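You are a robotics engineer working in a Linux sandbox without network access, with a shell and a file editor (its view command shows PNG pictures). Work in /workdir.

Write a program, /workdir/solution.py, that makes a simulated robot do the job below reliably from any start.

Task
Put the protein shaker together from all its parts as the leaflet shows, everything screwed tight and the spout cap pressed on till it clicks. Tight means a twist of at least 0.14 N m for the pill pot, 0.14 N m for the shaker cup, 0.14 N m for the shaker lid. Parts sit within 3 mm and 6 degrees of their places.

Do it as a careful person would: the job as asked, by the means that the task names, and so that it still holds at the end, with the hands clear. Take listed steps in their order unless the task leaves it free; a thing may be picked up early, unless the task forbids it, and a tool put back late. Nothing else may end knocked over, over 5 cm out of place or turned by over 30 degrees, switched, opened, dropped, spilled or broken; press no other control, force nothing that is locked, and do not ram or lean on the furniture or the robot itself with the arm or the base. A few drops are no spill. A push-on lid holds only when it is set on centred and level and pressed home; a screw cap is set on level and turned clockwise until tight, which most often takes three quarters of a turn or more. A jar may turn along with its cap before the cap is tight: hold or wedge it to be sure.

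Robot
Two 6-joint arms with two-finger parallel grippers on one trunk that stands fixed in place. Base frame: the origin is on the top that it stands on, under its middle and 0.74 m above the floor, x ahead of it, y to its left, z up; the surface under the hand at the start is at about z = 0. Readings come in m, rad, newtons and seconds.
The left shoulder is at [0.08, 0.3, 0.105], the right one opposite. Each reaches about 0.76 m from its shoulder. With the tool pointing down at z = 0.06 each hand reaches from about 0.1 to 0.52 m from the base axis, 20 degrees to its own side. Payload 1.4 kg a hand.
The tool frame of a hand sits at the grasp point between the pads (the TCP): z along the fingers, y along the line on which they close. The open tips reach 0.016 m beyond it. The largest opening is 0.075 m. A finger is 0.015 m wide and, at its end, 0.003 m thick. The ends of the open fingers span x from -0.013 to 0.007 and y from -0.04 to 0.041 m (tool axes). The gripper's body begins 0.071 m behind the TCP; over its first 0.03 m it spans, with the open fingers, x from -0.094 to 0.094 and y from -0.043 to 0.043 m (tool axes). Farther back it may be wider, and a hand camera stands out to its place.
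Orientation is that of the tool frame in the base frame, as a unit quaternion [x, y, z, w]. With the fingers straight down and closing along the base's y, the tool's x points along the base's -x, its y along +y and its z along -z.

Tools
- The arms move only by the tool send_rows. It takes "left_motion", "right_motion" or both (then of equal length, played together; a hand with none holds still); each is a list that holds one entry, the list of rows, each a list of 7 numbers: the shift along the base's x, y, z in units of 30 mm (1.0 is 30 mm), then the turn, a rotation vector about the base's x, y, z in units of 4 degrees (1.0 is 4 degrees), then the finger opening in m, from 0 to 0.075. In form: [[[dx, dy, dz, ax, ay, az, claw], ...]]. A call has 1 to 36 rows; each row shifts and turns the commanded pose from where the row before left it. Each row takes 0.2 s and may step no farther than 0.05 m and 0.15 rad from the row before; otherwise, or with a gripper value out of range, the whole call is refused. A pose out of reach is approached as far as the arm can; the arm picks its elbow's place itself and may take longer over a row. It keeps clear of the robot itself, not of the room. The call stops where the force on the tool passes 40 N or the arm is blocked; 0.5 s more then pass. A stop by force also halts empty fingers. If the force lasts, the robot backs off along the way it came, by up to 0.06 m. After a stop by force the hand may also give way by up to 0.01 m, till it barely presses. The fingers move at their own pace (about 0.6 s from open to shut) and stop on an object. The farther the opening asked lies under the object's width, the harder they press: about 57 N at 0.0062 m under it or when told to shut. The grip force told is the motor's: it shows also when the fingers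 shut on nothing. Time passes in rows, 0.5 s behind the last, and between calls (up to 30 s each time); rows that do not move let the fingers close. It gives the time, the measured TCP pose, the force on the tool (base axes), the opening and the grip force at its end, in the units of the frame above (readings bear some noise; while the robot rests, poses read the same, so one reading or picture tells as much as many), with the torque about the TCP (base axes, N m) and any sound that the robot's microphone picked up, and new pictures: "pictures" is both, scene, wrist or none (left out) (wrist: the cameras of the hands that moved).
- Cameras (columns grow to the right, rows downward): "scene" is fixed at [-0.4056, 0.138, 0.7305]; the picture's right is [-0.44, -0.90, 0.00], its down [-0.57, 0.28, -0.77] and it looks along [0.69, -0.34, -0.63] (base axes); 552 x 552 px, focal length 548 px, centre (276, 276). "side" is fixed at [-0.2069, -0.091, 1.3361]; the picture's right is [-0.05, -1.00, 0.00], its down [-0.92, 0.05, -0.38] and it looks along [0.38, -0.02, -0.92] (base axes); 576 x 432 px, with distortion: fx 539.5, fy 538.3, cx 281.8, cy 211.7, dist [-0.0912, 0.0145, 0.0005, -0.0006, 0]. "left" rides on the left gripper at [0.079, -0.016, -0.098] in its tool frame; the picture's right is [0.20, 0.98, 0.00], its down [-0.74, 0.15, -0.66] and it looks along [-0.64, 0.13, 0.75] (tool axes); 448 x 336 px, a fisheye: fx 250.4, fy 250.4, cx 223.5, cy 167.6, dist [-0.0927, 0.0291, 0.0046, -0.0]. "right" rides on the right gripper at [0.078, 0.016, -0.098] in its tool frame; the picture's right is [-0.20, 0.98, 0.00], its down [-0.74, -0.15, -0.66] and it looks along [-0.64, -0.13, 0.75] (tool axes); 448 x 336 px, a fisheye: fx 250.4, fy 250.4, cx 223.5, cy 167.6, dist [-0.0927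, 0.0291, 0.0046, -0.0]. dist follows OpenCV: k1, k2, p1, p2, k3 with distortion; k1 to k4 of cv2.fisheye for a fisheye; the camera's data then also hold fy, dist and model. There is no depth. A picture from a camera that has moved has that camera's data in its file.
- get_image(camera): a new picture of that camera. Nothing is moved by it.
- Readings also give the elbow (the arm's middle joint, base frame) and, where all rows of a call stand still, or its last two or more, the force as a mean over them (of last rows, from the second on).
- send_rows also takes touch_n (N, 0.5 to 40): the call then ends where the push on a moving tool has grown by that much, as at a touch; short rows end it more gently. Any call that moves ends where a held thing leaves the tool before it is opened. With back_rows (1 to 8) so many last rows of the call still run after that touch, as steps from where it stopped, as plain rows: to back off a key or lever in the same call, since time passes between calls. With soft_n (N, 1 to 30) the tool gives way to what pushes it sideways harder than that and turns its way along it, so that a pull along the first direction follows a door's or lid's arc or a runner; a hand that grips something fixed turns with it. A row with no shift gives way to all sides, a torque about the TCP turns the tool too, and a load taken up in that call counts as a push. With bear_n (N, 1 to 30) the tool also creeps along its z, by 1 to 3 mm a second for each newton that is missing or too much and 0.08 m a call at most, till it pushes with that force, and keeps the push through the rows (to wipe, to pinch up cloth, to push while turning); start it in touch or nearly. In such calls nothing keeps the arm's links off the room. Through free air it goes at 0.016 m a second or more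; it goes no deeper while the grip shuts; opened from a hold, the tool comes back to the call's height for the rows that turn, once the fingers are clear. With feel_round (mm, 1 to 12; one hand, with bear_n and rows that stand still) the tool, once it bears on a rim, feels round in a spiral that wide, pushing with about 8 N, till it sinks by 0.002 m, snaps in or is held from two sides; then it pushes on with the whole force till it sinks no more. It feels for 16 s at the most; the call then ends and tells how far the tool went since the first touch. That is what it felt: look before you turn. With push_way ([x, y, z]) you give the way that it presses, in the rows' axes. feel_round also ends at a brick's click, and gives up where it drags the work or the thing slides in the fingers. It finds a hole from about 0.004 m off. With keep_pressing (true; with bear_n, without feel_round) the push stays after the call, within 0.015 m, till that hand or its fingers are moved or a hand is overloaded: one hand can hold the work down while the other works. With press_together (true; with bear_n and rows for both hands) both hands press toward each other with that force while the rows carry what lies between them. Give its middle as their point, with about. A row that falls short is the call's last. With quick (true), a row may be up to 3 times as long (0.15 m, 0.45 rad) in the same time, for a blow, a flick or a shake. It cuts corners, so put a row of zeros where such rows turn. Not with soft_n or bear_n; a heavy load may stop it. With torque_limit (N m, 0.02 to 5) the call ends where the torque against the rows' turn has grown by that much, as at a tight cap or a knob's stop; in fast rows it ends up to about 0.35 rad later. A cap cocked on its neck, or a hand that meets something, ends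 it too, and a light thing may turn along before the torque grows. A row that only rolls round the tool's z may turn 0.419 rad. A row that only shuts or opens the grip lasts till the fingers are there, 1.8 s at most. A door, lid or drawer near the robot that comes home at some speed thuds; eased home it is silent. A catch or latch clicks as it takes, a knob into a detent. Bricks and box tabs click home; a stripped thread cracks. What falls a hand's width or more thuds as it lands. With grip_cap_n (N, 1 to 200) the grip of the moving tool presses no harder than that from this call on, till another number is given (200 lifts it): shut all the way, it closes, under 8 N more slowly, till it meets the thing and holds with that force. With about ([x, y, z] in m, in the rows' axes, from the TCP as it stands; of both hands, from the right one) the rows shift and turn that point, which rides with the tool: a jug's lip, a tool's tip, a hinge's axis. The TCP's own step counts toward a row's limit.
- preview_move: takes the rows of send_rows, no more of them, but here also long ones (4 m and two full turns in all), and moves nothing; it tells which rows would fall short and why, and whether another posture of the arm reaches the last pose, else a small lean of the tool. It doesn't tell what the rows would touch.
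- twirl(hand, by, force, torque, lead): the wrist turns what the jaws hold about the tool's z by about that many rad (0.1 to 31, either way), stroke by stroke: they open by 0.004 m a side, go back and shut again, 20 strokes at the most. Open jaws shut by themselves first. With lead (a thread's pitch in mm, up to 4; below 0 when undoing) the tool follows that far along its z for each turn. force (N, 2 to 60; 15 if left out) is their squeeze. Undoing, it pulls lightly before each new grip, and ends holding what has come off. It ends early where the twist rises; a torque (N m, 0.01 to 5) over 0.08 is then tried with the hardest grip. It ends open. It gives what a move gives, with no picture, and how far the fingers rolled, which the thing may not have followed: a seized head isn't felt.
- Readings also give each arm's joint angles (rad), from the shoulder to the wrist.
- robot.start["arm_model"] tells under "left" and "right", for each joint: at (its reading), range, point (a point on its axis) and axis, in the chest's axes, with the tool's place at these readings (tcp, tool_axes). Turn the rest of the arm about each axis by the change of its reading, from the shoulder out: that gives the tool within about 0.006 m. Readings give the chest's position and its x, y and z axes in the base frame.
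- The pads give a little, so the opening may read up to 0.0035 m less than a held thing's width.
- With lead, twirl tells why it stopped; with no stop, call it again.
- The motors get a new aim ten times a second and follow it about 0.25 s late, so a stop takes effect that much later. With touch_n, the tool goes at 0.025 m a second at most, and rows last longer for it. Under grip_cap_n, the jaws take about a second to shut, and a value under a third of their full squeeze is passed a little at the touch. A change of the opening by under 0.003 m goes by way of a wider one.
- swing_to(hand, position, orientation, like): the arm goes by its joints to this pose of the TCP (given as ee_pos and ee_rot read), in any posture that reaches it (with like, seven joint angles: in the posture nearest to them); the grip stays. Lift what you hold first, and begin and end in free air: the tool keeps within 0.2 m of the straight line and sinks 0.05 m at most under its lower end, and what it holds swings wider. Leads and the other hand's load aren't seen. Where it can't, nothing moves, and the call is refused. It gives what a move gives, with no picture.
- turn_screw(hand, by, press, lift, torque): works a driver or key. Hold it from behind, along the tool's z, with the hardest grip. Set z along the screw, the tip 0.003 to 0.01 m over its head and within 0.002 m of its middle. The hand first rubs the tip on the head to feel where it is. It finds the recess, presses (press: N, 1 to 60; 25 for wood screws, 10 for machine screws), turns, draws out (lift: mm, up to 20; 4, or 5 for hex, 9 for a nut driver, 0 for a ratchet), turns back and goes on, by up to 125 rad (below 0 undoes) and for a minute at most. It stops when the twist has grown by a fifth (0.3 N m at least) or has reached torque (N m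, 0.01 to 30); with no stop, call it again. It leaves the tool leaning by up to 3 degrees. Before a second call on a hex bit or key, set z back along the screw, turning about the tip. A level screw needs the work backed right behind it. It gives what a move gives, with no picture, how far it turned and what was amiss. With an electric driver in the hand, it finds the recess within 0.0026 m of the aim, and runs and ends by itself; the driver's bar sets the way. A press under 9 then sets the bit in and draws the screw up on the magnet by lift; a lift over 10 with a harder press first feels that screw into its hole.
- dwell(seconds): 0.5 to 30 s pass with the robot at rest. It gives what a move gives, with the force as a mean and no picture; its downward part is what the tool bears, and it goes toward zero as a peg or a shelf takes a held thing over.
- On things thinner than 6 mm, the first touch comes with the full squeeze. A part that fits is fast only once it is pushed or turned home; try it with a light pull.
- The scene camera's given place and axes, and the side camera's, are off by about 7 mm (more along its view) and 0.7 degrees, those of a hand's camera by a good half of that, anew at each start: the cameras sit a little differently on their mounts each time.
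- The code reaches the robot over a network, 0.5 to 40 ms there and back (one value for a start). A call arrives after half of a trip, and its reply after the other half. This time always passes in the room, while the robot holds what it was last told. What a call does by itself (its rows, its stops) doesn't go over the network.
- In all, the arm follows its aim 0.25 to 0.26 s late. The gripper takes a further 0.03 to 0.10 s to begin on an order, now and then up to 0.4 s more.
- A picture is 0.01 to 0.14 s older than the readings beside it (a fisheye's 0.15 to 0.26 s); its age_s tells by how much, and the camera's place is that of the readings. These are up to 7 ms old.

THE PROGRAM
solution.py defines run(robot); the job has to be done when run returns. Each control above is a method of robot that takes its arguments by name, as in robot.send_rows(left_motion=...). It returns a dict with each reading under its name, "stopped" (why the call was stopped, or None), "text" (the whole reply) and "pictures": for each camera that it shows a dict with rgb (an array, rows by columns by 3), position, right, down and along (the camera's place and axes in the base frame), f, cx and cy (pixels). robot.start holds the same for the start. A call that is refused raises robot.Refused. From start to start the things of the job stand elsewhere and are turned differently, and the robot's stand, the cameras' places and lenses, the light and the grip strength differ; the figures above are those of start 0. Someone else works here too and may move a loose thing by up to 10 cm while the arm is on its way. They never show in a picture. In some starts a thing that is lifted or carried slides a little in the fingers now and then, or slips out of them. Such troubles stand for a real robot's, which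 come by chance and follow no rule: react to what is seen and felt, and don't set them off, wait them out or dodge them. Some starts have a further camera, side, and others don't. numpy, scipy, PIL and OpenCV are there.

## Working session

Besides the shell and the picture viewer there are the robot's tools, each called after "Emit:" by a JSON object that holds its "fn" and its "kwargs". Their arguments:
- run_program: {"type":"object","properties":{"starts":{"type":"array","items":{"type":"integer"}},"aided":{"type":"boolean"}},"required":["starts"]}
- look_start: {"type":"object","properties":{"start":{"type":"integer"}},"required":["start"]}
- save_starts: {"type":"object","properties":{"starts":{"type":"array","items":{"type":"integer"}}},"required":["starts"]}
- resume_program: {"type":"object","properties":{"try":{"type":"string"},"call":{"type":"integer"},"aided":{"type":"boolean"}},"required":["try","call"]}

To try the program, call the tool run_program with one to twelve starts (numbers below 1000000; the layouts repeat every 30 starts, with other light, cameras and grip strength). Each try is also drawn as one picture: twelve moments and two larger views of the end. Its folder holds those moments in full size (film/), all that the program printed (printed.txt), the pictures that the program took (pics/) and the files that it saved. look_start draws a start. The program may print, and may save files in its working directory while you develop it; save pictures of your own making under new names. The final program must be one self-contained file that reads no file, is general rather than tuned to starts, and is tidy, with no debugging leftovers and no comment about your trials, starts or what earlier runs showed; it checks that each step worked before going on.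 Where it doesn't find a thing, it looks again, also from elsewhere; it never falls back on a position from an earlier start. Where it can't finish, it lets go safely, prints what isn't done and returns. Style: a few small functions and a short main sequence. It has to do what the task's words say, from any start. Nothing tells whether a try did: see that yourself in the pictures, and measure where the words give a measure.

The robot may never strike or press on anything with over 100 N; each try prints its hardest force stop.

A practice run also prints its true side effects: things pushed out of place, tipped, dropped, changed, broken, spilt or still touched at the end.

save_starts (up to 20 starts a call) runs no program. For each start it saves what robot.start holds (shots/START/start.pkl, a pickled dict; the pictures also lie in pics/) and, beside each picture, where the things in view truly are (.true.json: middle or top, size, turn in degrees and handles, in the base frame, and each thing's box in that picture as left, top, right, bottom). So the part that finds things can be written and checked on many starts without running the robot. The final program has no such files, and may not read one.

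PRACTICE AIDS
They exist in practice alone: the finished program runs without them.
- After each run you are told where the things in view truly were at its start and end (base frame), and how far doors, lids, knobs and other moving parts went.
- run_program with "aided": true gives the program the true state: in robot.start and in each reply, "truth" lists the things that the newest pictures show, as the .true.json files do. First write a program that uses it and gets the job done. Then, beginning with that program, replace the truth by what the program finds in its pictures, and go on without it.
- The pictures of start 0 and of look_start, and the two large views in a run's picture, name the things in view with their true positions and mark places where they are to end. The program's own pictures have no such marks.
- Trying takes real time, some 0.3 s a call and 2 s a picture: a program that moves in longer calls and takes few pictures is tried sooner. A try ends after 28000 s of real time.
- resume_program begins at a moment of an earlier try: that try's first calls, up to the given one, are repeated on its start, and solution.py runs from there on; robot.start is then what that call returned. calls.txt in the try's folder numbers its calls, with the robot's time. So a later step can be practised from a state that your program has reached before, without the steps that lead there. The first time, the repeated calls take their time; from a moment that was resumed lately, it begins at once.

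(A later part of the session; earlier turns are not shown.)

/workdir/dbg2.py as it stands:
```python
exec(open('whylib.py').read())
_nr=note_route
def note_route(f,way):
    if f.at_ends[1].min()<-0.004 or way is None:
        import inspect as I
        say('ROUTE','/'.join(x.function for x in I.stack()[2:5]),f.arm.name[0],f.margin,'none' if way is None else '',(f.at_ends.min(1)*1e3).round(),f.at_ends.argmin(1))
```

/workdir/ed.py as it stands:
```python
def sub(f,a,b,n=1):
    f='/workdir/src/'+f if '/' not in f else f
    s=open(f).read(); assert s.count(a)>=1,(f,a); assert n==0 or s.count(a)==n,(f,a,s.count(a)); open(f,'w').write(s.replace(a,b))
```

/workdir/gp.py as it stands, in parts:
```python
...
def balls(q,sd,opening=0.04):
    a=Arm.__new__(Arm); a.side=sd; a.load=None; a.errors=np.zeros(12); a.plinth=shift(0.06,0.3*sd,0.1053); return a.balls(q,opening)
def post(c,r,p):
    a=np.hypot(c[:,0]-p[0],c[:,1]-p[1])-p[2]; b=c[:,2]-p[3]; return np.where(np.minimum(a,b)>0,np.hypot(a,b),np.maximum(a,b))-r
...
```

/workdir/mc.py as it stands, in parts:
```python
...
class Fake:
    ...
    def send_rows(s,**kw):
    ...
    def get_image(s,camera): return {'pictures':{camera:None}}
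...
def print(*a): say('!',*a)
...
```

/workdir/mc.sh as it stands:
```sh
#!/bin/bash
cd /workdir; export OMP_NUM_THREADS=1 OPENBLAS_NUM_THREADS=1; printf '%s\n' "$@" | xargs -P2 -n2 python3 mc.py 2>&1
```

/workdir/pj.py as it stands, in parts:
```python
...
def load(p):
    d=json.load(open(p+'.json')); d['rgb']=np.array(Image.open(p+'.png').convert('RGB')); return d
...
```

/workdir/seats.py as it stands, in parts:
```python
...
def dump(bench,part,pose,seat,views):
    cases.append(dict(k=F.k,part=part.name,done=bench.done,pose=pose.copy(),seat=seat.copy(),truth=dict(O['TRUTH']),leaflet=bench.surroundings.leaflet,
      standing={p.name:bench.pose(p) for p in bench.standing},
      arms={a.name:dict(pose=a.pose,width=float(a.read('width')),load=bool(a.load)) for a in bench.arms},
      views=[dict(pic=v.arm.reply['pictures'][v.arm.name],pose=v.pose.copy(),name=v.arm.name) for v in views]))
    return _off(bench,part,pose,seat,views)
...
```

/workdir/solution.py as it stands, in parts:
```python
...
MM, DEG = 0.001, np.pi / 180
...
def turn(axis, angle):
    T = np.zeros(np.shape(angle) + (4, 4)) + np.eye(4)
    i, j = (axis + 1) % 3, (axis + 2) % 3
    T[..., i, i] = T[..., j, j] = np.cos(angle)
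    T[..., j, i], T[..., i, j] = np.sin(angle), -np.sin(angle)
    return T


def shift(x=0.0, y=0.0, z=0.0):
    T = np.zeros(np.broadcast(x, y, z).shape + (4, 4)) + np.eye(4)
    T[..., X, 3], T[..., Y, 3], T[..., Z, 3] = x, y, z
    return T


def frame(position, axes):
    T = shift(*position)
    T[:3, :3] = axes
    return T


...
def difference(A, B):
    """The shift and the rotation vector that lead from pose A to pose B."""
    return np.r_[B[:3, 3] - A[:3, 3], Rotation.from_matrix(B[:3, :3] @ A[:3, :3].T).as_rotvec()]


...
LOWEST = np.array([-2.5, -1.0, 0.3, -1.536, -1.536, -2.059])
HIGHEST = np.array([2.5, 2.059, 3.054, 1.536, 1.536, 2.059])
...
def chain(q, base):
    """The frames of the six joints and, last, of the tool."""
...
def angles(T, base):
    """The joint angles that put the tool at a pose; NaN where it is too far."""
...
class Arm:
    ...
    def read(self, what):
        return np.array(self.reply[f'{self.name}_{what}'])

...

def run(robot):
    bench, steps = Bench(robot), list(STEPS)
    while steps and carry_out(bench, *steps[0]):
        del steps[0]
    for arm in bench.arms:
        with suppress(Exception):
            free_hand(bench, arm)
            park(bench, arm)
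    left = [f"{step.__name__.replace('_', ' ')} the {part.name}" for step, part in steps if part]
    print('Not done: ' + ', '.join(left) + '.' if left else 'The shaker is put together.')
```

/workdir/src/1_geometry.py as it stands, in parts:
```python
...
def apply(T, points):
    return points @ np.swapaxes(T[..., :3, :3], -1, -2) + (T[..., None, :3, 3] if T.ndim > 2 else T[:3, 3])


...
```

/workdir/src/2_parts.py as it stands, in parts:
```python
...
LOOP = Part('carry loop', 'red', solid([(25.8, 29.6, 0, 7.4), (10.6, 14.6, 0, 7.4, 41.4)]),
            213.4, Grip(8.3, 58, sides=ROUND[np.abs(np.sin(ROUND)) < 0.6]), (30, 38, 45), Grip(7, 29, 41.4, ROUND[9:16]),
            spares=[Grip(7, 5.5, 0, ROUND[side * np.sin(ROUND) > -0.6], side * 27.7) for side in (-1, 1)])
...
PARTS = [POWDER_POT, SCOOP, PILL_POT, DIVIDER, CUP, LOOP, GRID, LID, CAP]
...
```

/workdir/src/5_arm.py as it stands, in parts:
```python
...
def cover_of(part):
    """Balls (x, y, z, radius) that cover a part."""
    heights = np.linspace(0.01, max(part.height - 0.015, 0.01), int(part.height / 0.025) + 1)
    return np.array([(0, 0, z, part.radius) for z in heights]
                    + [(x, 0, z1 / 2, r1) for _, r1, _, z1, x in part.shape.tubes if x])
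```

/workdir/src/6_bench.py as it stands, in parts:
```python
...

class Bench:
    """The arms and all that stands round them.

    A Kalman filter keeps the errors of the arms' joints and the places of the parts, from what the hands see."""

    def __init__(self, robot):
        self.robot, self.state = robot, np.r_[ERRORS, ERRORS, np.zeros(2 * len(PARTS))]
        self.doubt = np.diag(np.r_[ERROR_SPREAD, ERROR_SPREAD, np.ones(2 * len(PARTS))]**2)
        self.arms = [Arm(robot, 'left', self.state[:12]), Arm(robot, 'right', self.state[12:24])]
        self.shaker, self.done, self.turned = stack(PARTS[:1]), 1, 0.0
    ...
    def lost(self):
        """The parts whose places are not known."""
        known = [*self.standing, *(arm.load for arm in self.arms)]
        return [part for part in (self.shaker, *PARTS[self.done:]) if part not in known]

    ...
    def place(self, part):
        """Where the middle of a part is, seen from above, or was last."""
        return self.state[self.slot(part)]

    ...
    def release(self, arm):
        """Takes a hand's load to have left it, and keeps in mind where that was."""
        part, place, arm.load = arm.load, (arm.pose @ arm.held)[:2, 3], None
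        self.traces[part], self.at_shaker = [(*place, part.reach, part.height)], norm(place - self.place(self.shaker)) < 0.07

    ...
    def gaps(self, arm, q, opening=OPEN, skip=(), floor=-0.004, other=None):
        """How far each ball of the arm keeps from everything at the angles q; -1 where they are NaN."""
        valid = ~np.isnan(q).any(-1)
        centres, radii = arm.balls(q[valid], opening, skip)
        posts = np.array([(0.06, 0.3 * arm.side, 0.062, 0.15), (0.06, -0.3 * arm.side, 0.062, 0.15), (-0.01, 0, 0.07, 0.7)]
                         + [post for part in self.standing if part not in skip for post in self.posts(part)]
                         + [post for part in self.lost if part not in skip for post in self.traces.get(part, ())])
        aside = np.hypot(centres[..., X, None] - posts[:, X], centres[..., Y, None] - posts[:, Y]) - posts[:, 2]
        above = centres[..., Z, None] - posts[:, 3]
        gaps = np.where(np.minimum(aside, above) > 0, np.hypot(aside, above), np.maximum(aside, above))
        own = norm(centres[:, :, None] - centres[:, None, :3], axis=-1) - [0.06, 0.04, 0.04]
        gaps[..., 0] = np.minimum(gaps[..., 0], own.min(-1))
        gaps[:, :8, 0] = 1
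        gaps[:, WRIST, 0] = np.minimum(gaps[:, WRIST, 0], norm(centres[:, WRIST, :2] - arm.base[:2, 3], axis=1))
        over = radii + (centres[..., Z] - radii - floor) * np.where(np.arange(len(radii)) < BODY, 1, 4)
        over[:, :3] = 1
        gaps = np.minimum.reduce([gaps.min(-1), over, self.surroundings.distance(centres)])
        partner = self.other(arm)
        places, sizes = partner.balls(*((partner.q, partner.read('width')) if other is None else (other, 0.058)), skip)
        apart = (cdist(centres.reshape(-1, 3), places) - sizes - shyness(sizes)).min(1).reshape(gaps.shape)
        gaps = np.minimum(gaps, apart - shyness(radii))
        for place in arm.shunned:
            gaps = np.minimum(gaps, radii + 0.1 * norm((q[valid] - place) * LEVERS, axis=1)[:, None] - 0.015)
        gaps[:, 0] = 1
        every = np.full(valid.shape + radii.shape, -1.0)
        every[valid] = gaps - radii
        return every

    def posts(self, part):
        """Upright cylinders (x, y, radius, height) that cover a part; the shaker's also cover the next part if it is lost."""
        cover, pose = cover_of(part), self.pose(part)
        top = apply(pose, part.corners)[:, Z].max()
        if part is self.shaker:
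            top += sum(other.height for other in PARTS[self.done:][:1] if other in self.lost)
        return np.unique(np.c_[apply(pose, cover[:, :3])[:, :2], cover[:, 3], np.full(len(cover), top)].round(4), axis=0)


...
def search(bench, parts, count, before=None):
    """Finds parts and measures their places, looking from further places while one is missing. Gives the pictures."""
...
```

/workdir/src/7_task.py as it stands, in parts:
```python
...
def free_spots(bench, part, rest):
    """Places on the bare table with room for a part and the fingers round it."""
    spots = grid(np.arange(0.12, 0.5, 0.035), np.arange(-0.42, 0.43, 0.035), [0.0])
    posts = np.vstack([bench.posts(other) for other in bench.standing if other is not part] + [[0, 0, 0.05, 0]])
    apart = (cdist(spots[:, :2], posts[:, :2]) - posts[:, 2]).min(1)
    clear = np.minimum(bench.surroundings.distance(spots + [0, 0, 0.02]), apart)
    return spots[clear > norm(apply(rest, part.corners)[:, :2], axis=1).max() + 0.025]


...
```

```bash
cd /workdir; ls runs/042_start1069; sed -n '335,400p' runs/042_start1069/calls.txt | cut -c1-200; cat shw.py
```

```text
calls.txt
film
film.png
pics
printed.txt
solution.py
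335 747.3 s send_rows
336 748.4 s send_rows
337 756.9 s send_rows
338 760.5 s send_rows
339 760.5 s get_image
340 760.5 s get_image
341 779.4 s send_rows
342 780.1 s send_rows
343 783.5 s send_rows
344 784.2 s send_rows
345 788.8 s send_rows
346 793.6 s send_rows
347 794.3 s send_rows
348 797.7 s send_rows
349 798.5 s send_rows
350 801.2 s send_rows
351 838.8 s send_rows
352 839.5 s send_rows
353 841.3 s send_rows
354 842.2 s send_rows
355 844.1 s send_rows
356 850.9 s send_rows
357 850.9 s get_image
358 850.9 s get_image
359 860.8 s send_rows
360 861.6 s send_rows
361 865.0 s send_rows
362 865.7 s send_rows
363 870.3 s send_rows
364 876.3 s send_rows
365 877.0 s send_rows
366 880.4 s send_rows
367 881.1 s send_rows
368 885.3 s send_rows
369 911.0 s send_rows
370 914.6 s send_rows
371 915.3 s send_rows
372 916.6 s send_rows
373 917.9 s send_rows
374 918.6 s send_rows
375 919.4 s send_rows
376 920.1 s send_rows
377 920.8 s send_rows
378 921.5 s send_rows
379 922.4 s send_rows
380 924.0 s send_rows
381 924.7 s send_rows
382 925.7 s send_rows
383 926.4 s send_rows
384 927.3 s send_rows
385 928.0 s send_rows
386 930.7 s send_rows
387 931.6 s send_rows
388 932.3 s send_rows
389 934.2 s send_rows
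390 935.0 s send_rows
391 939.9 s send_rows
392 940.6 s send_rows
393 941.8 s send_rows
394 943.1 s send_rows
395 944.0 s send_rows
396 945.6 s send_rows
397 952.4 s send_rows
398 952.4 s get_image
399 952.4 s get_image
400 962.6 s send_rows
import sys,json,numpy as np
from PIL import Image, ImageDraw
import solution as S
np.set_printoptions(precision=3,suppress=True)
n=sys.argv[1:]; W=Image.new('RGB',(5*380,((len(n)+4)//5)*285))
for k,a in enumerate(n):
    run,f=a.split(':'); p=f'runs/042_start{run}/pics/{f}'
    im=Image.open(p+'.png').convert('RGB').resize((380,285)).point(lambda v:int(255*(v/255)**0.7)); ImageDraw.Draw(im).text((4,4),a,fill=(255,255,0)); W.paste(im,(k%5*380,k//5*285))
    if 'left' in f or 'right' in f:
        sd=1 if 'left' in f else -1
        M=S.camera_pose(dict(position=[0.0785,-0.016*sd,-0.098],right=[0.2*sd,0.98,0],down=[-0.74,0.15*sd,-0.66],along=[-0.64,0.13*sd,0.75]))
        T=S.camera_pose(json.load(open(p+'.json')))@np.linalg.inv(M)
        print(a,'tcp',T[:3,3],'z',T[:3,2],'x',T[:3,0],'q',S.angles(T,S.shift(0.06,0.3*sd,0.1053)).round(2))
W.save('v/a.png')
```

```bash
cd /workdir; L=$(ls runs/042_start1069/pics | grep png | sed 's/.png//' | awk -F_ '$1>=322 && $1<=400' | sed 's/^/1069:/'); python3 shw.py $L; sed -n '300,336p' runs/042_start1069/calls.txt | cut -c1-100 | tr '\n' ';'
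```

```text
1069:339_right tcp [ 0.056 -0.104  0.072] z [-0.476  0.517 -0.712] x [ 0.484 -0.522 -0.703] q [ 1.18 -0.63  2.56  0.82 -0.69 -0.99]
1069:348_left tcp [ 0.253 -0.032  0.144] z [-0.372 -0.577 -0.728] x [ 0.314  0.659 -0.683] q [-0.83  0.26  1.52  1.12  0.72  1.13]
1069:350_left tcp [ 0.257 -0.037  0.139] z [ 0.346 -0.582 -0.736] x [-0.377  0.632 -0.677] q [-1.04 -0.04  1.95  0.49 -0.01 -0.01]
1069:353_right tcp [ 0.28  -0.221  0.144] z [ 0.094  0.701 -0.707] x [-0.095 -0.7   -0.708] q [-0.03 -0.27  2.06  1.26 -0.78 -1.43]
1069:355_right tcp [ 0.276 -0.224  0.143] z [ 0.286  0.118 -0.951] x [-0.865 -0.395 -0.31 ] q [ 0.35 -0.29  1.99  1.12 -0.01 -0.08]
1069:361_right tcp [ 0.044 -0.1    0.074] z [ 0.37   0.337 -0.866] x [0.556 0.666 0.497] q [ 2.3  -0.42  2.54  1.02  0.52 -1.7 ]
1069:380_left tcp [ 0.254 -0.034  0.145] z [-0.37  -0.58  -0.726] x [ 0.315  0.657 -0.685] q [-0.83  0.27  1.51  1.12  0.73  1.12]
1069:382_left tcp [ 0.256 -0.034  0.139] z [ 0.348 -0.578 -0.738] x [-0.376  0.634 -0.675] q [-1.05 -0.05  1.95  0.5  -0.01 -0.01]
1069:385_right tcp [ 0.277 -0.217  0.142] z [ 0.086  0.694 -0.715] x [-0.079 -0.71  -0.7  ] q [-0.01 -0.28  2.07  1.24 -0.77 -1.42]
1069:387_right tcp [ 0.277 -0.225  0.142] z [ 0.283  0.117 -0.952] x [-0.865 -0.396 -0.306] q [ 0.34 -0.28  1.99  1.12 -0.02 -0.09]
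1069:391_right tcp [ 0.125 -0.137  0.059] z [-0.347  0.056 -0.936] x [ 0.919 -0.181 -0.351] q [ 1.1  -0.3   2.32  1.23 -0.34 -1.87]
1069:400_left tcp [ 0.255 -0.033  0.144] z [-0.371 -0.585 -0.721] x [ 0.311  0.653 -0.69 ] q [-0.83  0.27  1.52  1.11  0.73  1.13]
300 656.5 s send_rows;301 660.2 s send_rows;302 660.9 s send_rows;303 662.3 s send_rows;304 663.8 s send_rows;305 664.8 s send_rows;306 667.1 s send_rows;307 674.0 s send_rows;308 674.0 s get_image;309 674.0 s get_image;310 683.3 s send_rows;311 684.0 s send_rows;312 687.4 s send_rows;313 688.1 s send_rows;314 692.7 s send_rows;315 697.3 s send_rows;316 698.0 s send_rows;317 701.4 s send_rows;318 702.1 s send_rows;319 704.9 s send_rows;320 723.3 s send_rows;321 731.6 s send_rows;322 735.2 s send_rows;323 735.9 s send_rows;324 737.4 s send_rows;325 738.7 s send_rows;326 739.5 s send_rows;327 740.2 s send_rows;328 740.9 s send_rows;329 741.6 s send_rows;330 742.3 s send_rows;331 743.2 s send_rows;332 744.8 s send_rows;333 745.6 s send_rows;334 746.4 s send_rows;335 747.3 s send_rows;336 748.4 s send_rows;
```

View /workdir/v/a.png

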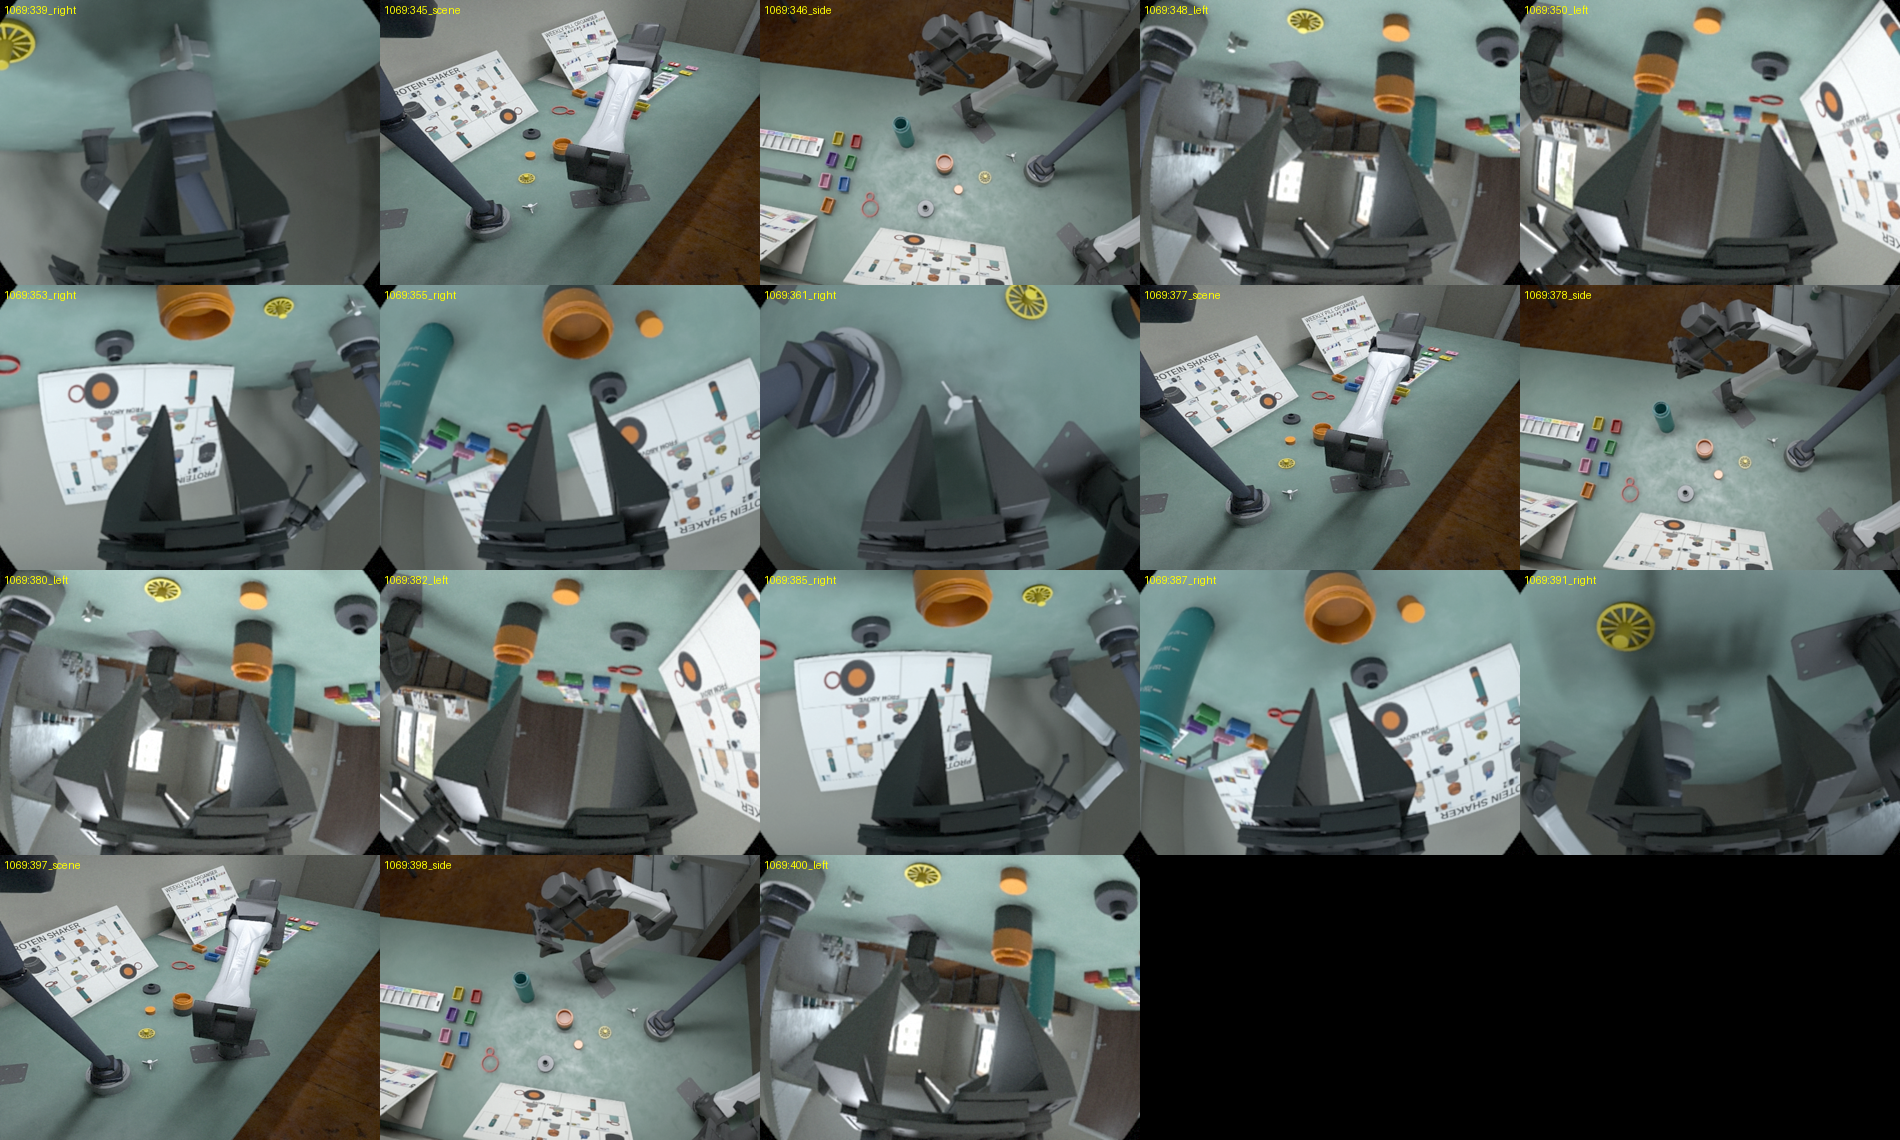

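```bash
cd /workdir; cp solution.py /tmp/keep_solution.py; python3 - <<'E'
s=open('old/final_041.py').read()
s=s[:s.index('def run(robot):')]+'''
def run(robot):
    import pickle
    print(robot.start['text'][:900])
    w=float(robot.start['right_width'])
    for k in range(14):
        r=robot.send_rows(right_motion=[[[0,0,-0.1,0,0,0,w]]+[[0,0,0,0,0,0,w]]*2])
        print(k,np.round(r['right_ee_pos'],4),r['right_force'],r['right_ft_torque'],r['right_joint angles'],r['stopped'],r['text'][:r['text'].find('time:')][:200])
        if r['stopped'] or norm(r['right_force'])>18: break
    for c in ('scene','side','right','left'): robot.get_image(camera=c)
    r=robot.send_rows(right_motion=[[[0,0,0.7,0,0,0,w]]*5+[[0,0,0,0,0,0,w]]*2])
    base=shift(0.06,-0.3,0.1053)
    T0=frame(r['right_ee_pos'],Rotation.from_quat(r['right_ee_rot']).as_matrix()); q0=angles(T0,base)
    rng=np.random.default_rng(0); out=[]
    while len(out)<130:
        b=rng.uniform(0,2.2); rad=rng.uniform(0.08,0.2); z=rng.uniform(0.015,0.05)
        R=turn(Z,rng.uniform(-3.2,3.2))@turn(Y,np.pi-rng.uniform(-20,50)*DEG)
        P=[shift(0.06,-0.3,z)@turn(Z,b)@shift(rad+0.11*(1-s))@R for s in np.linspace(0,1,28)]
        Q=angles(np.array(P),base)
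        if not ((Q>LOWEST+.05)&(Q<HIGHEST-.05)).all() or norm(P[0][:2,3])<0.2: continue
        qa=angles(shift(z=0.12)@P[0],base)
        if not ((qa>LOWEST+.05)&(qa<HIGHEST-.05)).all(): continue
        qm=np.array([(q0[0]+qa[0])/2,0,1.5,1.0,0,0])
        pre=[chain(x,base)[-1] for x in (np.r_[q0[0],qm[1:]],qm,np.r_[qa[0],qm[1:]],(np.r_[qa[0],qm[1:]]+qa)/2,qa)]
        W=[T0]+pre+P
        rows=[[*map(float,difference(A,B)/([0.03]*3+[4*DEG]*3)),0.04] for A,B in zip(W,W[1:])]
        try: t=robot.preview_move(right_motion=[rows])['text']
        except robot.Refused as e: t='REFUSED '+str(e)
        out.append((np.array(W[1:]),t))
        if len(out)<5: print(t[:600])
    pickle.dump(out,open('probes.pkl','wb'))
'''
open('solution.py','w').write(s)
E
python3 -c "import solution"
```

```text
(no output)
```

Emit:
{"fn": "resume_program", "kwargs": {"try": "042_start1069", "call": 303}}

```text
start 1069: the program ran to its end; ended at 672 s after 141 calls; force stops 0; side effects: none; picture: runs/043_start1069/film.png
truly, at the start (base frame, m): powder pot middle [0.218, 0.083, 0.025], turned 94.0 degrees; powder scoop middle [0.325, -0.064, 0.022], turned 85.0 degrees; pill divider middle [0.035, -0.098, 0.012], turned 98.0 degrees; carry loop middle [0.551, -0.253, 0.004], turned -120.0 degrees; mixing grid middle [0.167, -0.096, 0.01], turned -98.0 degrees; pill pot middle [0.243, -0.296, 0.019], turned 148.0 degrees; shaker cup middle [0.316, -0.378, 0.081], turned -74.0 degrees; shaker lid middle [0.401, -0.128, 0.016], turned 159.0 degrees; spout cap middle [0.272, -0.114, 0.01], turned -129.0 degrees; green day pod middle [0.531, -0.424, 0.014], turned -48.0 degrees; red day pod middle [0.473, -0.482, 0.014], turned -41.0 degrees; blue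 day pod middle [0.589, -0.366, 0.014], turned -39.0 degrees; purple day pod middle [0.581, -0.473, 0.014], turned -47.0 degrees; leaflet middle [0.479, 0.051, 0.133], turned -44.0 degrees; yellow day pod middle [0.523, -0.531, 0.014], turned -43.0 degrees; pink day pod middle [0.639, -0.415, 0.014], turned -42.0 degrees
truly, at the end (base frame, m): powder pot middle [0.262, -0.209, 0.025], turned -42.0 degrees; pill divider middle [0.035, -0.098, 0.012], turned 98.0 degrees; carry loop middle [0.551, -0.253, 0.004], turned -120.0 degrees; mixing grid middle [0.167, -0.096, 0.01], turned -98.0 degrees; pill pot middle [0.262, -0.209, 0.059], turned -77.0 degrees; shaker cup middle [0.316, -0.378, 0.081], turned -74.0 degrees; shaker lid middle [0.401, -0.128, 0.016], turned 159.0 degrees; spout cap middle [0.272, -0.114, 0.01], turned -129.0 degrees; leaflet middle [0.479, 0.051, 0.133], turned -44.0 degrees
time: 662.3
left_ee_pos: [0.2408, 0.3048, 0.2874]
left_ee_rot: [-0.011, 0.917, 0.01, 0.398]
left_force: [-0.3, 0.0, 0.7]
left_ft_torque: [-0.02, 0.02, 0.03]
left_width: 0.067
left_grasp_force: 0.1
left_joint angles: [-0.014, -0.684, 0.0, 1.735, 1.272, 1.587, 0.003]
left_elbow: [-0.087, 0.2979, 0.3091]
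right_ee_pos: [0.0495, -0.1041, 0.0599]
right_ee_rot: [0.841, -0.381, -0.346, -0.169]
right_force: [2.0, 0.2, 1.9]
right_ft_torque: [-0.06, 0.0, 0.06]
right_width: 0.0295
right_grasp_force: 0.1
right_joint angles: [1.239, -0.696, 0.0, 2.642, 0.71, 0.918, -0.885]
right_elbow: [0.0111, -0.441, 0.3082]
right joints allow a turn about the tool's z of: [0.175, -1.222]
chest position: [-0.0001, -0.0002, 0.1049]
chest axes: [[1.0, 0.0, 0.0], [0.0, 1.0, 0.0], [0.0, 0.0, 1.0]]
0 [ 0.0489 -0.1046  0.0563] [2.8, 0.7, 1.3] [-0.02, 0.01, 0.03] [1.241, -0.696, 0.0, 2.658, 0.695, 0.92, -0.88] None 
1 [ 0.0495 -0.1044  0.0532] [-0.2, 1.4, 0.7] [-0.03, 0.04, 0.02] [1.237, -0.693, 0.0, 2.669, 0.682, 0.92, -0.88] None 
2 [ 0.0494 -0.1046  0.0503] [0.5, 0.0, 1.9] [-0.03, 0.01, 0.02] [1.237, -0.689, 0.0, 2.679, 0.667, 0.92, -0.878] None 
3 [ 0.0495 -0.1041  0.0467] [-0.5, -0.2, 1.8] [-0.04, 0.01, -0.01] [1.239, -0.684, 0.0, 2.691, 0.649, 0.922, -0.876] None 
4 [ 0.0501 -0.1047  0.0444] [0.3, 0.1, 10.0] [-1.15, -0.49, 0.05] [1.239, -0.682, 0.0, 2.698, 0.639, 0.927, -0.873] None 
5 [ 0.0525 -0.1045  0.0426] [0.3, 0.9, 20.3] [-2.43, -1.17, 0.13] [1.237, -0.684, 0.0, 2.705, 0.628, 0.939, -0.86] None 
every row is in reach
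right hand would fall short: row 28, 29, 30, 31, 32, 33 (row 28: the arm would meet the robot's body; short by 0.007 m and 0.0 rad; no clear posture reaches the last pose from here; it does with the tool turned by [-0.122, 0.489, 0.14] rad about the base axes)
every row is in reach
every row is in reach
```

```bash
cd /workdir; cp old/final_041.py solution.py; ls -d runs/04[3-9]*; cat $(ls -d runs/04[3-9]* | tail -1)/printed.txt | cut -c1-700
```

```text
runs/043_start1069
time: 662.3
left_ee_pos: [0.2408, 0.3048, 0.2874]
left_ee_rot: [-0.011, 0.917, 0.01, 0.398]
left_force: [-0.3, 0.0, 0.7]
left_ft_torque: [-0.02, 0.02, 0.03]
left_width: 0.067
left_grasp_force: 0.1
left_joint angles: [-0.014, -0.684, 0.0, 1.735, 1.272, 1.587, 0.003]
left_elbow: [-0.087, 0.2979, 0.3091]
right_ee_pos: [0.0495, -0.1041, 0.0599]
right_ee_rot: [0.841, -0.381, -0.346, -0.169]
right_force: [2.0, 0.2, 1.9]
right_ft_torque: [-0.06, 0.0, 0.06]
right_width: 0.0295
right_grasp_force: 0.1
right_joint angles: [1.239, -0.696, 0.0, 2.642, 0.71, 0.918, -0.885]
right_elbow: [0.0111, -0.441, 0.3082]
right joints allow a turn about the tool's z of: [0.175, -1.222]
chest position: [-0.0001, -0.0002, 0.1049]
chest axes: [[1.0, 0.0, 0.0], [0.0, 1.0, 0.0], [0.0, 0.0, 1.0]]
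0 [ 0.0489 -0.1046  0.0563] [2.8, 0.7, 1.3] [-0.02, 0.01, 0.03] [1.241, -0.696, 0.0, 2.658, 0.695, 0.92, -0.88] None 
1 [ 0.0495 -0.1044  0.0532] [-0.2, 1.4, 0.7] [-0.03, 0.04, 0.02] [1.237, -0.693, 0.0, 2.669, 0.682, 0.92, -0.88] None 
2 [ 0.0494 -0.1046  0.0503] [0.5, 0.0, 1.9] [-0.03, 0.01, 0.02] [1.237, -0.689, 0.0, 2.679, 0.667, 0.92, -0.878] None 
3 [ 0.0495 -0.1041  0.0467] [-0.5, -0.2, 1.8] [-0.04, 0.01, -0.01] [1.239, -0.684, 0.0, 2.691, 0.649, 0.922, -0.876] None 
4 [ 0.0501 -0.1047  0.0444] [0.3, 0.1, 10.0] [-1.15, -0.49, 0.05] [1.239, -0.682, 0.0, 2.698, 0.639, 0.927, -0.873] None 
5 [ 0.0525 -0.1045  0.0426] [0.3, 0.9, 20.3] [-2.43, -1.17, 0.13] [1.237, -0.684, 0.0, 2.705, 0.628, 0.939, -0.86] None 
every row is in reach
right hand would fall short: row 28, 29, 30, 31, 32, 33 (row 28: the arm would meet the robot's body; short by 0.007 m and 0.0 rad; no clear posture reaches the last pose from here; it does with the tool turned by [-0.122, 0.489, 0.14] rad about the base axes)
every row is in reach
every row is in reach
```

```bash
cd /workdir; cat > gr.py <<'E'
src=open('gp.py').read().split("for run,f in")[0]; exec(src)
out=pickle.load(open(glob.glob('runs/043*/**/probes.pkl',recursive=True)[0],'rb')); base=shift(0.06,-0.3,0.1053)
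def old(c,r):
    g1=post(c,r,(0.06,-0.3,0.062,0.15)); g1[:8]=1
    g2=(norm(c[:,None]-c[None,:3],axis=-1)-[0.06,0.04,0.04]).min(1)-r; g2[:8]=1
    return min(g1.min(),g2.min(),post(c,r,(-0.01,0,0.07,0.7)).min())
def box(c,r,x1,hy,h):
    d=np.abs(c-[0.06,-0.3,0])-[x1,hy,h]; g=norm(np.maximum(d,0),axis=1)+np.minimum(d.max(1),0)-r; g[:8]=1; return g
B,F=[],[]
for W,t in out:
    m=re.search(r"row (\d+): the arm would meet the robot's body",t)
    if m and int(m[1])>7: B.append(balls(angles(W[int(m[1])-1],base),-1)); F.append(balls(angles(W[int(m[1])-2],base),-1))
    elif 'every row' in t: F.append(balls(angles(W[-1],base),-1))
print(len(B),len(F)); o=np.array([old(*b) for b in B]); of=np.array([old(*b) for b in F]); print('old at stops',np.sort(o)*1e3)
res=[]
for x1 in np.arange(.03,.08,.005):
  for hy in np.arange(.08,.125,.005):
    for h in np.arange(.02,.11,.005):
        g=np.array([box(*b,x1,hy,h).min() for b in B]); gf=np.array([box(*b,x1,hy,h).min() for b in F])
        res.append((np.mean(np.maximum(np.minimum(g,o),0)**2)+np.mean(np.minimum(gf,0)**2),x1,hy,h))
for r_ in sorted(res)[:6]: print('%.1f'%(r_[0]**.5*1e3),np.array(r_[1:])*1e3)
p=sorted(res)[0][1:]
print('new at stops',np.sort([min(box(*b,*p).min(),x) for b,x in zip(B,o)])*1e3); print('free',np.sort([box(*b,*p).min() for b in F])[:25]*1e3)
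for b,x in zip(B,o):
    g=box(*b,*p); k=g.argmin()
    if x>0.008: print('%.0f %.0f'%(x*1e3,g[k]*1e3),k,(b[0][k]-[.06,-.3,0])*1e3,end=' | ')
T=frame([0.0501,-0.1047,0.0444],Rotation.from_quat([0.841,-0.381,-0.346,-0.169]).as_matrix()); b=balls(angles(T,base),-1); g=box(*b,*p); print('\ncontact',g.min()*1e3,g.argmin(),(b[0][g.argmin()]-[.06,-.3,0])*1e3)
E
time python3 gr.py
```

```text
54 130
old at stops [-30. -25. -25. -23. -23. -23. -23. -22. -22. -20. -20. -20. -20. -19. -19. -19. -19. -18. -18. -18. -17. -17. -17. -17. -16. -16. -16. -16. -16. -16. -16. -15. -15. -15. -14. -14. -14. -14. -13.
 -13. -13. -13. -13. -12. -11. -10.  -9.  -8.  -8.  -8.  -3.  -1.  -0.  21.]
0.1 [ 30. 100.  50.]
0.3 [ 30. 100.  55.]
0.3 [ 30. 105.  50.]
0.4 [ 30. 105.  45.]
0.4 [ 35. 100.  50.]
0.4 [ 30. 100.  60.]
new at stops [-30. -25. -25. -23. -23. -23. -23. -22. -22. -20. -20. -20. -20. -19. -19. -19. -19. -18. -18. -18. -17. -17. -17. -17. -16. -16. -16. -16. -16. -16. -16. -15. -15. -15. -14. -14. -14. -14. -13.
 -13. -13. -13. -13. -12. -11. -10.  -9.  -8.  -8.  -8.  -3.  -1.  -0.   1.]
free [-0.  1.  1.  3.  4.  6.  6. 11. 12. 13. 14. 14. 15. 16. 16. 16. 16. 17. 18. 20. 21. 21. 22. 22. 22.]
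21 1 42 [ 28. 108.  56.] | 
contact 16.79463269409238 21 [63. 84. 58.]
real	0m5.377s
user	0m5.238s
sys	0m0.160s
```

```bash
cd /workdir; python3 - <<'E'
from ed import sub
f='6_bench.py'
sub(f,'''class Bench:
''','''# Upright cylinders (x, y, radius, top, bottom) that cover the robot's trunk and the ends of the mounts of its arms.
FIXTURES = [(-0.01, 0, 0.07, 0.7, -1)] + [(0.06, y, 0.05, 0.055, -1) for y in (-0.365, -0.235, 0.235, 0.365)]


class Bench:
''')
sub(f,'''[(*place, part.reach, part.height)], norm(place - self.place(self.shaker)) < 0.07''',
 '''[(*place, part.reach, part.height, -1)]
        self.at_shaker = norm(place - self.place(self.shaker)) < 0.07''')
sub(f,'self.traces[part], self.at_shaker = [','self.traces[part] = [')
sub(f,'''np.array([(0.06, 0.3 * arm.side, 0.062, 0.15), (0.06, -0.3 * arm.side, 0.062, 0.15), (-0.01, 0, 0.07, 0.7)]''',
 '''np.array([(0.06, 0.3 * side, 0.062, 0.15, -1) for side in (arm.side, -arm.side)] + FIXTURES''')
sub(f,'''above = centres[..., Z, None] - posts[:, 3]''','''above = np.maximum(centres[..., Z, None] - posts[:, 3], posts[:, 4] - centres[..., Z, None])''')
sub(f,'''        """Upright cylinders (x, y, radius, height) that cover a part; the shaker's also cover the next part if it is lost."""
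        cover, pose = cover_of(part), self.pose(part)
''','''        """Cylinders that cover a part. The shaker's also cover the next part if it is lost, and the loop however it turns."""
        cover, pose, rings = cover_of(part), self.pose(part), []
''')
sub(f,'''        return np.unique(np.c_[apply(pose, cover[:, :3])[:, :2], cover[:, 3], np.full(len(cover), top)].round(4), axis=0)''',
'''            rings = [(*pose[:2, 3], LOOP.reach, LOOP.seat + LOOP.height, LOOP.seat)] * (LOOP in PARTS[:self.done])
        posts = [(x, y, radius, top, -1) for (x, y, _), radius in zip(apply(pose, cover[:, :3]), cover[:, 3])]
        return np.unique(np.round(posts + rings, 4), axis=0)''')
f='7_task.py'
sub(f,'''    posts = np.vstack([bench.posts(other) for other in bench.standing if other is not part] + [[0, 0, 0.05, 0]])
''','''    posts = np.vstack([bench.posts(other)[:, :3] for other in bench.standing if other is not part]
                      + [(0, 0, 0.05)] + [(*arm.base[:2, 3], 0.11) for arm in bench.arms])
''')
sub(f,'"""Places on the bare table with room for a part and the fingers round it."""','"""Places on the bare table, well off the robot, with room for a part and the fingers round it."""')
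E
grep -n "posts\|traces" src/[1-7]*.py src/dev.py dbg2.py | cut -c1-170; ./build.sh src/dev.py; ls states | tr '\n' ' '; time ./mc.sh 69:0 124:0 49:0 58:0 59:0 52:0
```

```text
src/6_bench.py:18:        self.standing, self.traces, self.lifted, self.at_shaker = {}, {}, None, False
src/6_bench.py:36:        return max([0.012] + [min(part.height, 0.06 if part in self.traces else 1) for part in self.lost]) + 0.008
src/6_bench.py:55:        self.doubt[k], self.doubt[:, k], self.traces[part] = 0, 0, ()
src/6_bench.py:61:            self.traces[part] = self.posts(part)
src/6_bench.py:67:        self.traces[part] = [(*place, part.reach, part.height, -1)]
src/6_bench.py:143:        posts = np.array([(0.06, 0.3 * side, 0.062, 0.15, -1) for side in (arm.side, -arm.side)] + FIXTURES
src/6_bench.py:144:                         + [post for part in self.standing if part not in skip for post in self.posts(part)]
src/6_bench.py:145:                         + [post for part in self.lost if part not in skip for post in self.traces.get(part, ())])
src/6_bench.py:146:        aside = np.hypot(centres[..., X, None] - posts[:, X], centres[..., Y, None] - posts[:, Y]) - posts[:, 2]
src/6_bench.py:147:        above = np.maximum(centres[..., Z, None] - posts[:, 3], posts[:, 4] - centres[..., Z, None])
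src/6_bench.py:167:    def posts(self, part):
src/6_bench.py:174:        posts = [(x, y, radius, top, -1) for (x, y, _), radius in zip(apply(pose, cover[:, :3]), cover[:, 3])]
src/6_bench.py:175:        return np.unique(np.round(posts + rings, 4), axis=0)
src/7_task.py:129:    posts = np.vstack([bench.posts(other)[:, :3] for other in bench.standing if other is not part]
src/7_task.py:131:    apart = (cdist(spots[:, :2], posts[:, :2]) - posts[:, 2]).min(1)
030_start1.pkl 030_start2.pkl 030_start8.pkl 036_start10.pkl 036_start11.pkl 036_start13.pkl 036_start14.pkl 036_start15.pkl 036_start5.pkl 036_start6.pkl 036_start7.pkl 037_start16.pkl 037_start18.pkl 037_start19.pkl 037_start22.pkl 037_start23.pkl 037_start25.pkl 037_start27.pkl 038_start46.pkl 038_start48.pkl 038_start49.pkl 038_start52.pkl 038_start54.pkl 038_start56.pkl 038_start58.pkl 038_start59.pkl 039_start124.pkl 039_start60.pkl 039_start63.pkl 039_start69.pkl 039_start72.pkl 039_start77.pkl 039_start80.pkl 039_start81.pkl 49:0 ok picks 10 room 3 cpu 34 ROUTE travel/pick/pick r 0.012  [ 23. -13.] [34 40]
69:0 ok picks 11 room -2 cpu 40 
58:0 ok picks 10 room 8 cpu 35 
124:0 ok picks 10 room 12 cpu 43 
59:0 ok picks 11 room -0 cpu 44 
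52:0 ok picks 11 room 2 cpu 39 
real	2m32.853s
user	3m55.198s
sys	0m1.363s
```

```bash
cd /workdir; python3 - <<'E'
import json,glob,numpy as np
seen={}
for f in glob.glob('shots/*/**/*.true.json',recursive=True):
    n=int(f.split('/')[1])
    d=json.load(open(f)); d=d if isinstance(d,list) else d.get('things',d.get('truth'))
    for t in d:
        if any(k in t['name'] for k in ('powder','pill p','divider','loop','grid','shaker','spout')) and 'middle' in t:
            x,y=t['middle'][:2]; g=min(np.hypot(x-.06,abs(y)-yy) for yy in (.235,.365))-.05
            seen[(n%30,t['name'])]=(round(g*1e3),x,y)
print(len({k[0] for k in seen}))
for k,v in sorted(seen.items(),key=lambda kv:kv[1])[:14]: print(k,v)
E
```

```text
0
```

```bash
cd /workdir; python3 - <<'E'
import pickle,glob,numpy as np
r=[]
for f in glob.glob('states/*.pkl'):
    S=pickle.load(open(f,'rb')); P=S['state'][24:].reshape(-1,2); n=int(f.split('start')[1][:-4])
    for k,(x,y) in enumerate(P): r.append((round(1e3*(min(np.hypot(x-.06,abs(y)-yy) for yy in (.235,.365))-.05)),n,n%30,k,round(x,3),round(y,3)))
print(sorted({x[2] for x in r}))
for x in sorted(r)[:12]: print(*x)
E
V=1 ./mc.sh 49:0 49:1 69:0 69:1 | cut -c1-900
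```

```text
[0, 1, 2, 3, 4, 5, 6, 7, 8, 9, 10, 11, 12, 13, 14, 15, 16, 17, 18, 19, 20, 21, 22, 23, 24, 25, 26, 27, 28, 29]
25 10 10 6 0.133 -0.22
30 60 0 3 0.103 -0.167
31 7 7 8 0.137 -0.207
38 58 28 1 0.056 -0.147
46 2 2 6 0.09 0.144
49 5 5 6 0.159 -0.232
52 25 25 2 0.162 0.361
58 59 29 1 0.073 0.128
61 15 15 6 0.128 0.148
61 48 18 5 0.152 -0.297
61 81 21 6 0.094 -0.13
63 18 18 5 0.156 -0.294
49:0 ok picks 10 room 3 cpu 32 shake l0 24; TO [260. -35.]; scoop r0 22; TO [ 190. -420.]; scoop r-12 17; pill  r0 7; <r 7 t70 s50>; divid r0 3; ROUTE travel/pick/pick r 0.012  [ 23. -13.] [34 40]; cup r30 14; <r 14 t45 s70>; carry r38 19; mixin r38 19; lid r40 19; <l 19 t60 s70>; spout r47 18; ! The shaker is put together.
69:0 ok picks 11 room -2 cpu 37 shake l0 16; TO [260. -70.]; shake r0 21; TO [ 260. -175.]; scoop l45 -2; TO [120.  70.]; scoop r0 20; pill  r30 10; <r 10 t62 s40>; divid r0 20; cup r50 14; <r 14 t45 s60>; carry r38 19; mixin r38 10; lid r40 11; <r 11 t60 s50>; spout r40 20; ! The shaker is put together.
49:1 ok picks 10 room 8 cpu 30 shake r0 12; TO [ 330. -210.]; scoop r8 19; pill  r0 8; <r 8 t62 s40>; divid r15 19; cup r30 18; <r 18 t60 s50>; carry r0 18; TO [120.  70.]; carry r45 18; mixin r38 19; lid r40 20; <l 21 t60 s60>; spout r40 20; ! The shaker is put together.
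69:1 ok picks 12 room 4 cpu 42 shake l15 13; TO [ 330. -105.]; shake r0 37; TO [ 435. -210.]; scoop l45 14; TO [ 225. -245.]; scoop r8 19; pill  r15 4; <r 10 t62 s60>; divid r15 19; cup r30 11; <r 11 t60 s40>; carry l-30 7; TO [190. 105.]; carry r38 19; mixin r45 19; lid r40 12; <l 12 t60 s90>; spout r40 20; ROUTE park/pick/pick l 0.012 none [12. 25.] [1 5]; ! The shaker is put together.
```

```bash
cd /workdir; V=1 ./mc.sh 10:0 60:0 7:0 2:0 | cut -c1-700; python3 final.py; cp solution.py old/final_044.py; diff old/final_041.py solution.py
```

```text
10:0 ok picks 9 room 5 cpu 21 shake r0 38; TO [295. -35.]; scoop r-12 19; pill  l0 6; <r 6 t70 s50>; divid r0 20; cup r20 14; <r 14 t45 s80>; carry r30 20; mixin l45 5; lid r34 12; <l 12 t60 s90>; spout r34 20; ! The shaker is put together.
7:0 ok picks 9 room 12 cpu 23 shake r0 28; TO [365.  -0.]; scoop r-12 19; pill  r0 12; <r 12 t70 s50>; divid l15 19; cup l30 13; <r 13 t45 s90>; carry r38 19; mixin l45 19; lid r40 15; <l 15 t60 s100>; spout l47 18; ! The shaker is put together.
60:0 ok picks 9 room 6 cpu 23 scoop l0 26; TO [120. 140.]; scoop l-12 16; pill  r0 7; <r 7 t62 s50>; divid r0 19; cup r40 6; <r 6 t45 s90>; carry r30 20; mixin l38 19; lid r40 17; <l 17 t60 s90>; spout l40 20; ! The shaker is put together.
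2:0 ok picks 9 room 12 cpu 23 shake r0 25; TO [ 365. -105.]; scoop r8 19; pill  r15 12; <r 12 t70 s40>; divid r15 19; cup r50 18; <r 18 t60 s70>; carry r30 20; mixin r38 19; lid r40 19; <l 19 t60 s90>; spout r47 16; ! The shaker is put together.
unused globals []
unused attrs set() set()
1910 lines; over 130: []
781a782,785
> # Upright cylinders (x, y, radius, top, bottom) that cover the robot's trunk and the ends of the mounts of its arms.
> FIXTURES = [(-0.01, 0, 0.07, 0.7, -1)] + [(0.06, y, 0.05, 0.055, -1) for y in (-0.365, -0.235, 0.235, 0.365)]
> 
> 
841c845,846
<         self.traces[part], self.at_shaker = [(*place, part.reach, part.height)], norm(place - self.place(self.shaker)) < 0.07
---
>         self.traces[part] = [(*place, part.reach, part.height, -1)]
>         self.at_shaker = norm(place - self.place(self.shaker)) < 0.07
915c920
<         posts = np.array([(0.06, 0.3 * arm.side, 0.062, 0.15), (0.06, -0.3 * arm.side, 0.062, 0.15), (-0.01, 0, 0.07, 0.7)]
---
>         posts = np.array([(0.06, 0.3 * side, 0.062, 0.15, -1) for side in (arm.side, -arm.side)] + FIXTURES
919c924
<         above = centres[..., Z, None] - posts[:, 3]
---
>         above = np.maximum(centres[..., Z, None] - posts[:, 3], posts[:, 4] - centres[..., Z, None])
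940,941c945,946
<         """Upright cylinders (x, y, radius, height) that cover a part; the shaker's also cover the next part if it is lost."""
<         cover, pose = cover_of(part), self.pose(part)
---
>         """Cylinders that cover a part. The shaker's also cover the next part if it is lost, and the loop however it turns."""
>         cover, pose, rings = cover_of(part), self.pose(part), []
945c950,952
<         return np.unique(np.c_[apply(pose, cover[:, :3])[:, :2], cover[:, 3], np.full(len(cover), top)].round(4), axis=0)
---
>             rings = [(*pose[:2, 3], LOOP.reach, LOOP.seat + LOOP.height, LOOP.seat)] * (LOOP in PARTS[:self.done])
>         posts = [(x, y, radius, top, -1) for (x, y, _), radius in zip(apply(pose, cover[:, :3]), cover[:, 3])]
>         return np.unique(np.round(posts + rings, 4), axis=0)
1306c1313
<     """Places on the bare table with room for a part and the fingers round it."""
---
>     """Places on the bare table, well off the robot, with room for a part and the fingers round it."""
1308c1315,1316
<     posts = np.vstack([bench.posts(other) for other in bench.standing if other is not part] + [[0, 0, 0.05, 0]])
---
>     posts = np.vstack([bench.posts(other)[:, :3] for other in bench.standing if other is not part]
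>                       + [(0, 0, 0.05)] + [(*arm.base[:2, 3], 0.11) for arm in bench.arms])
```

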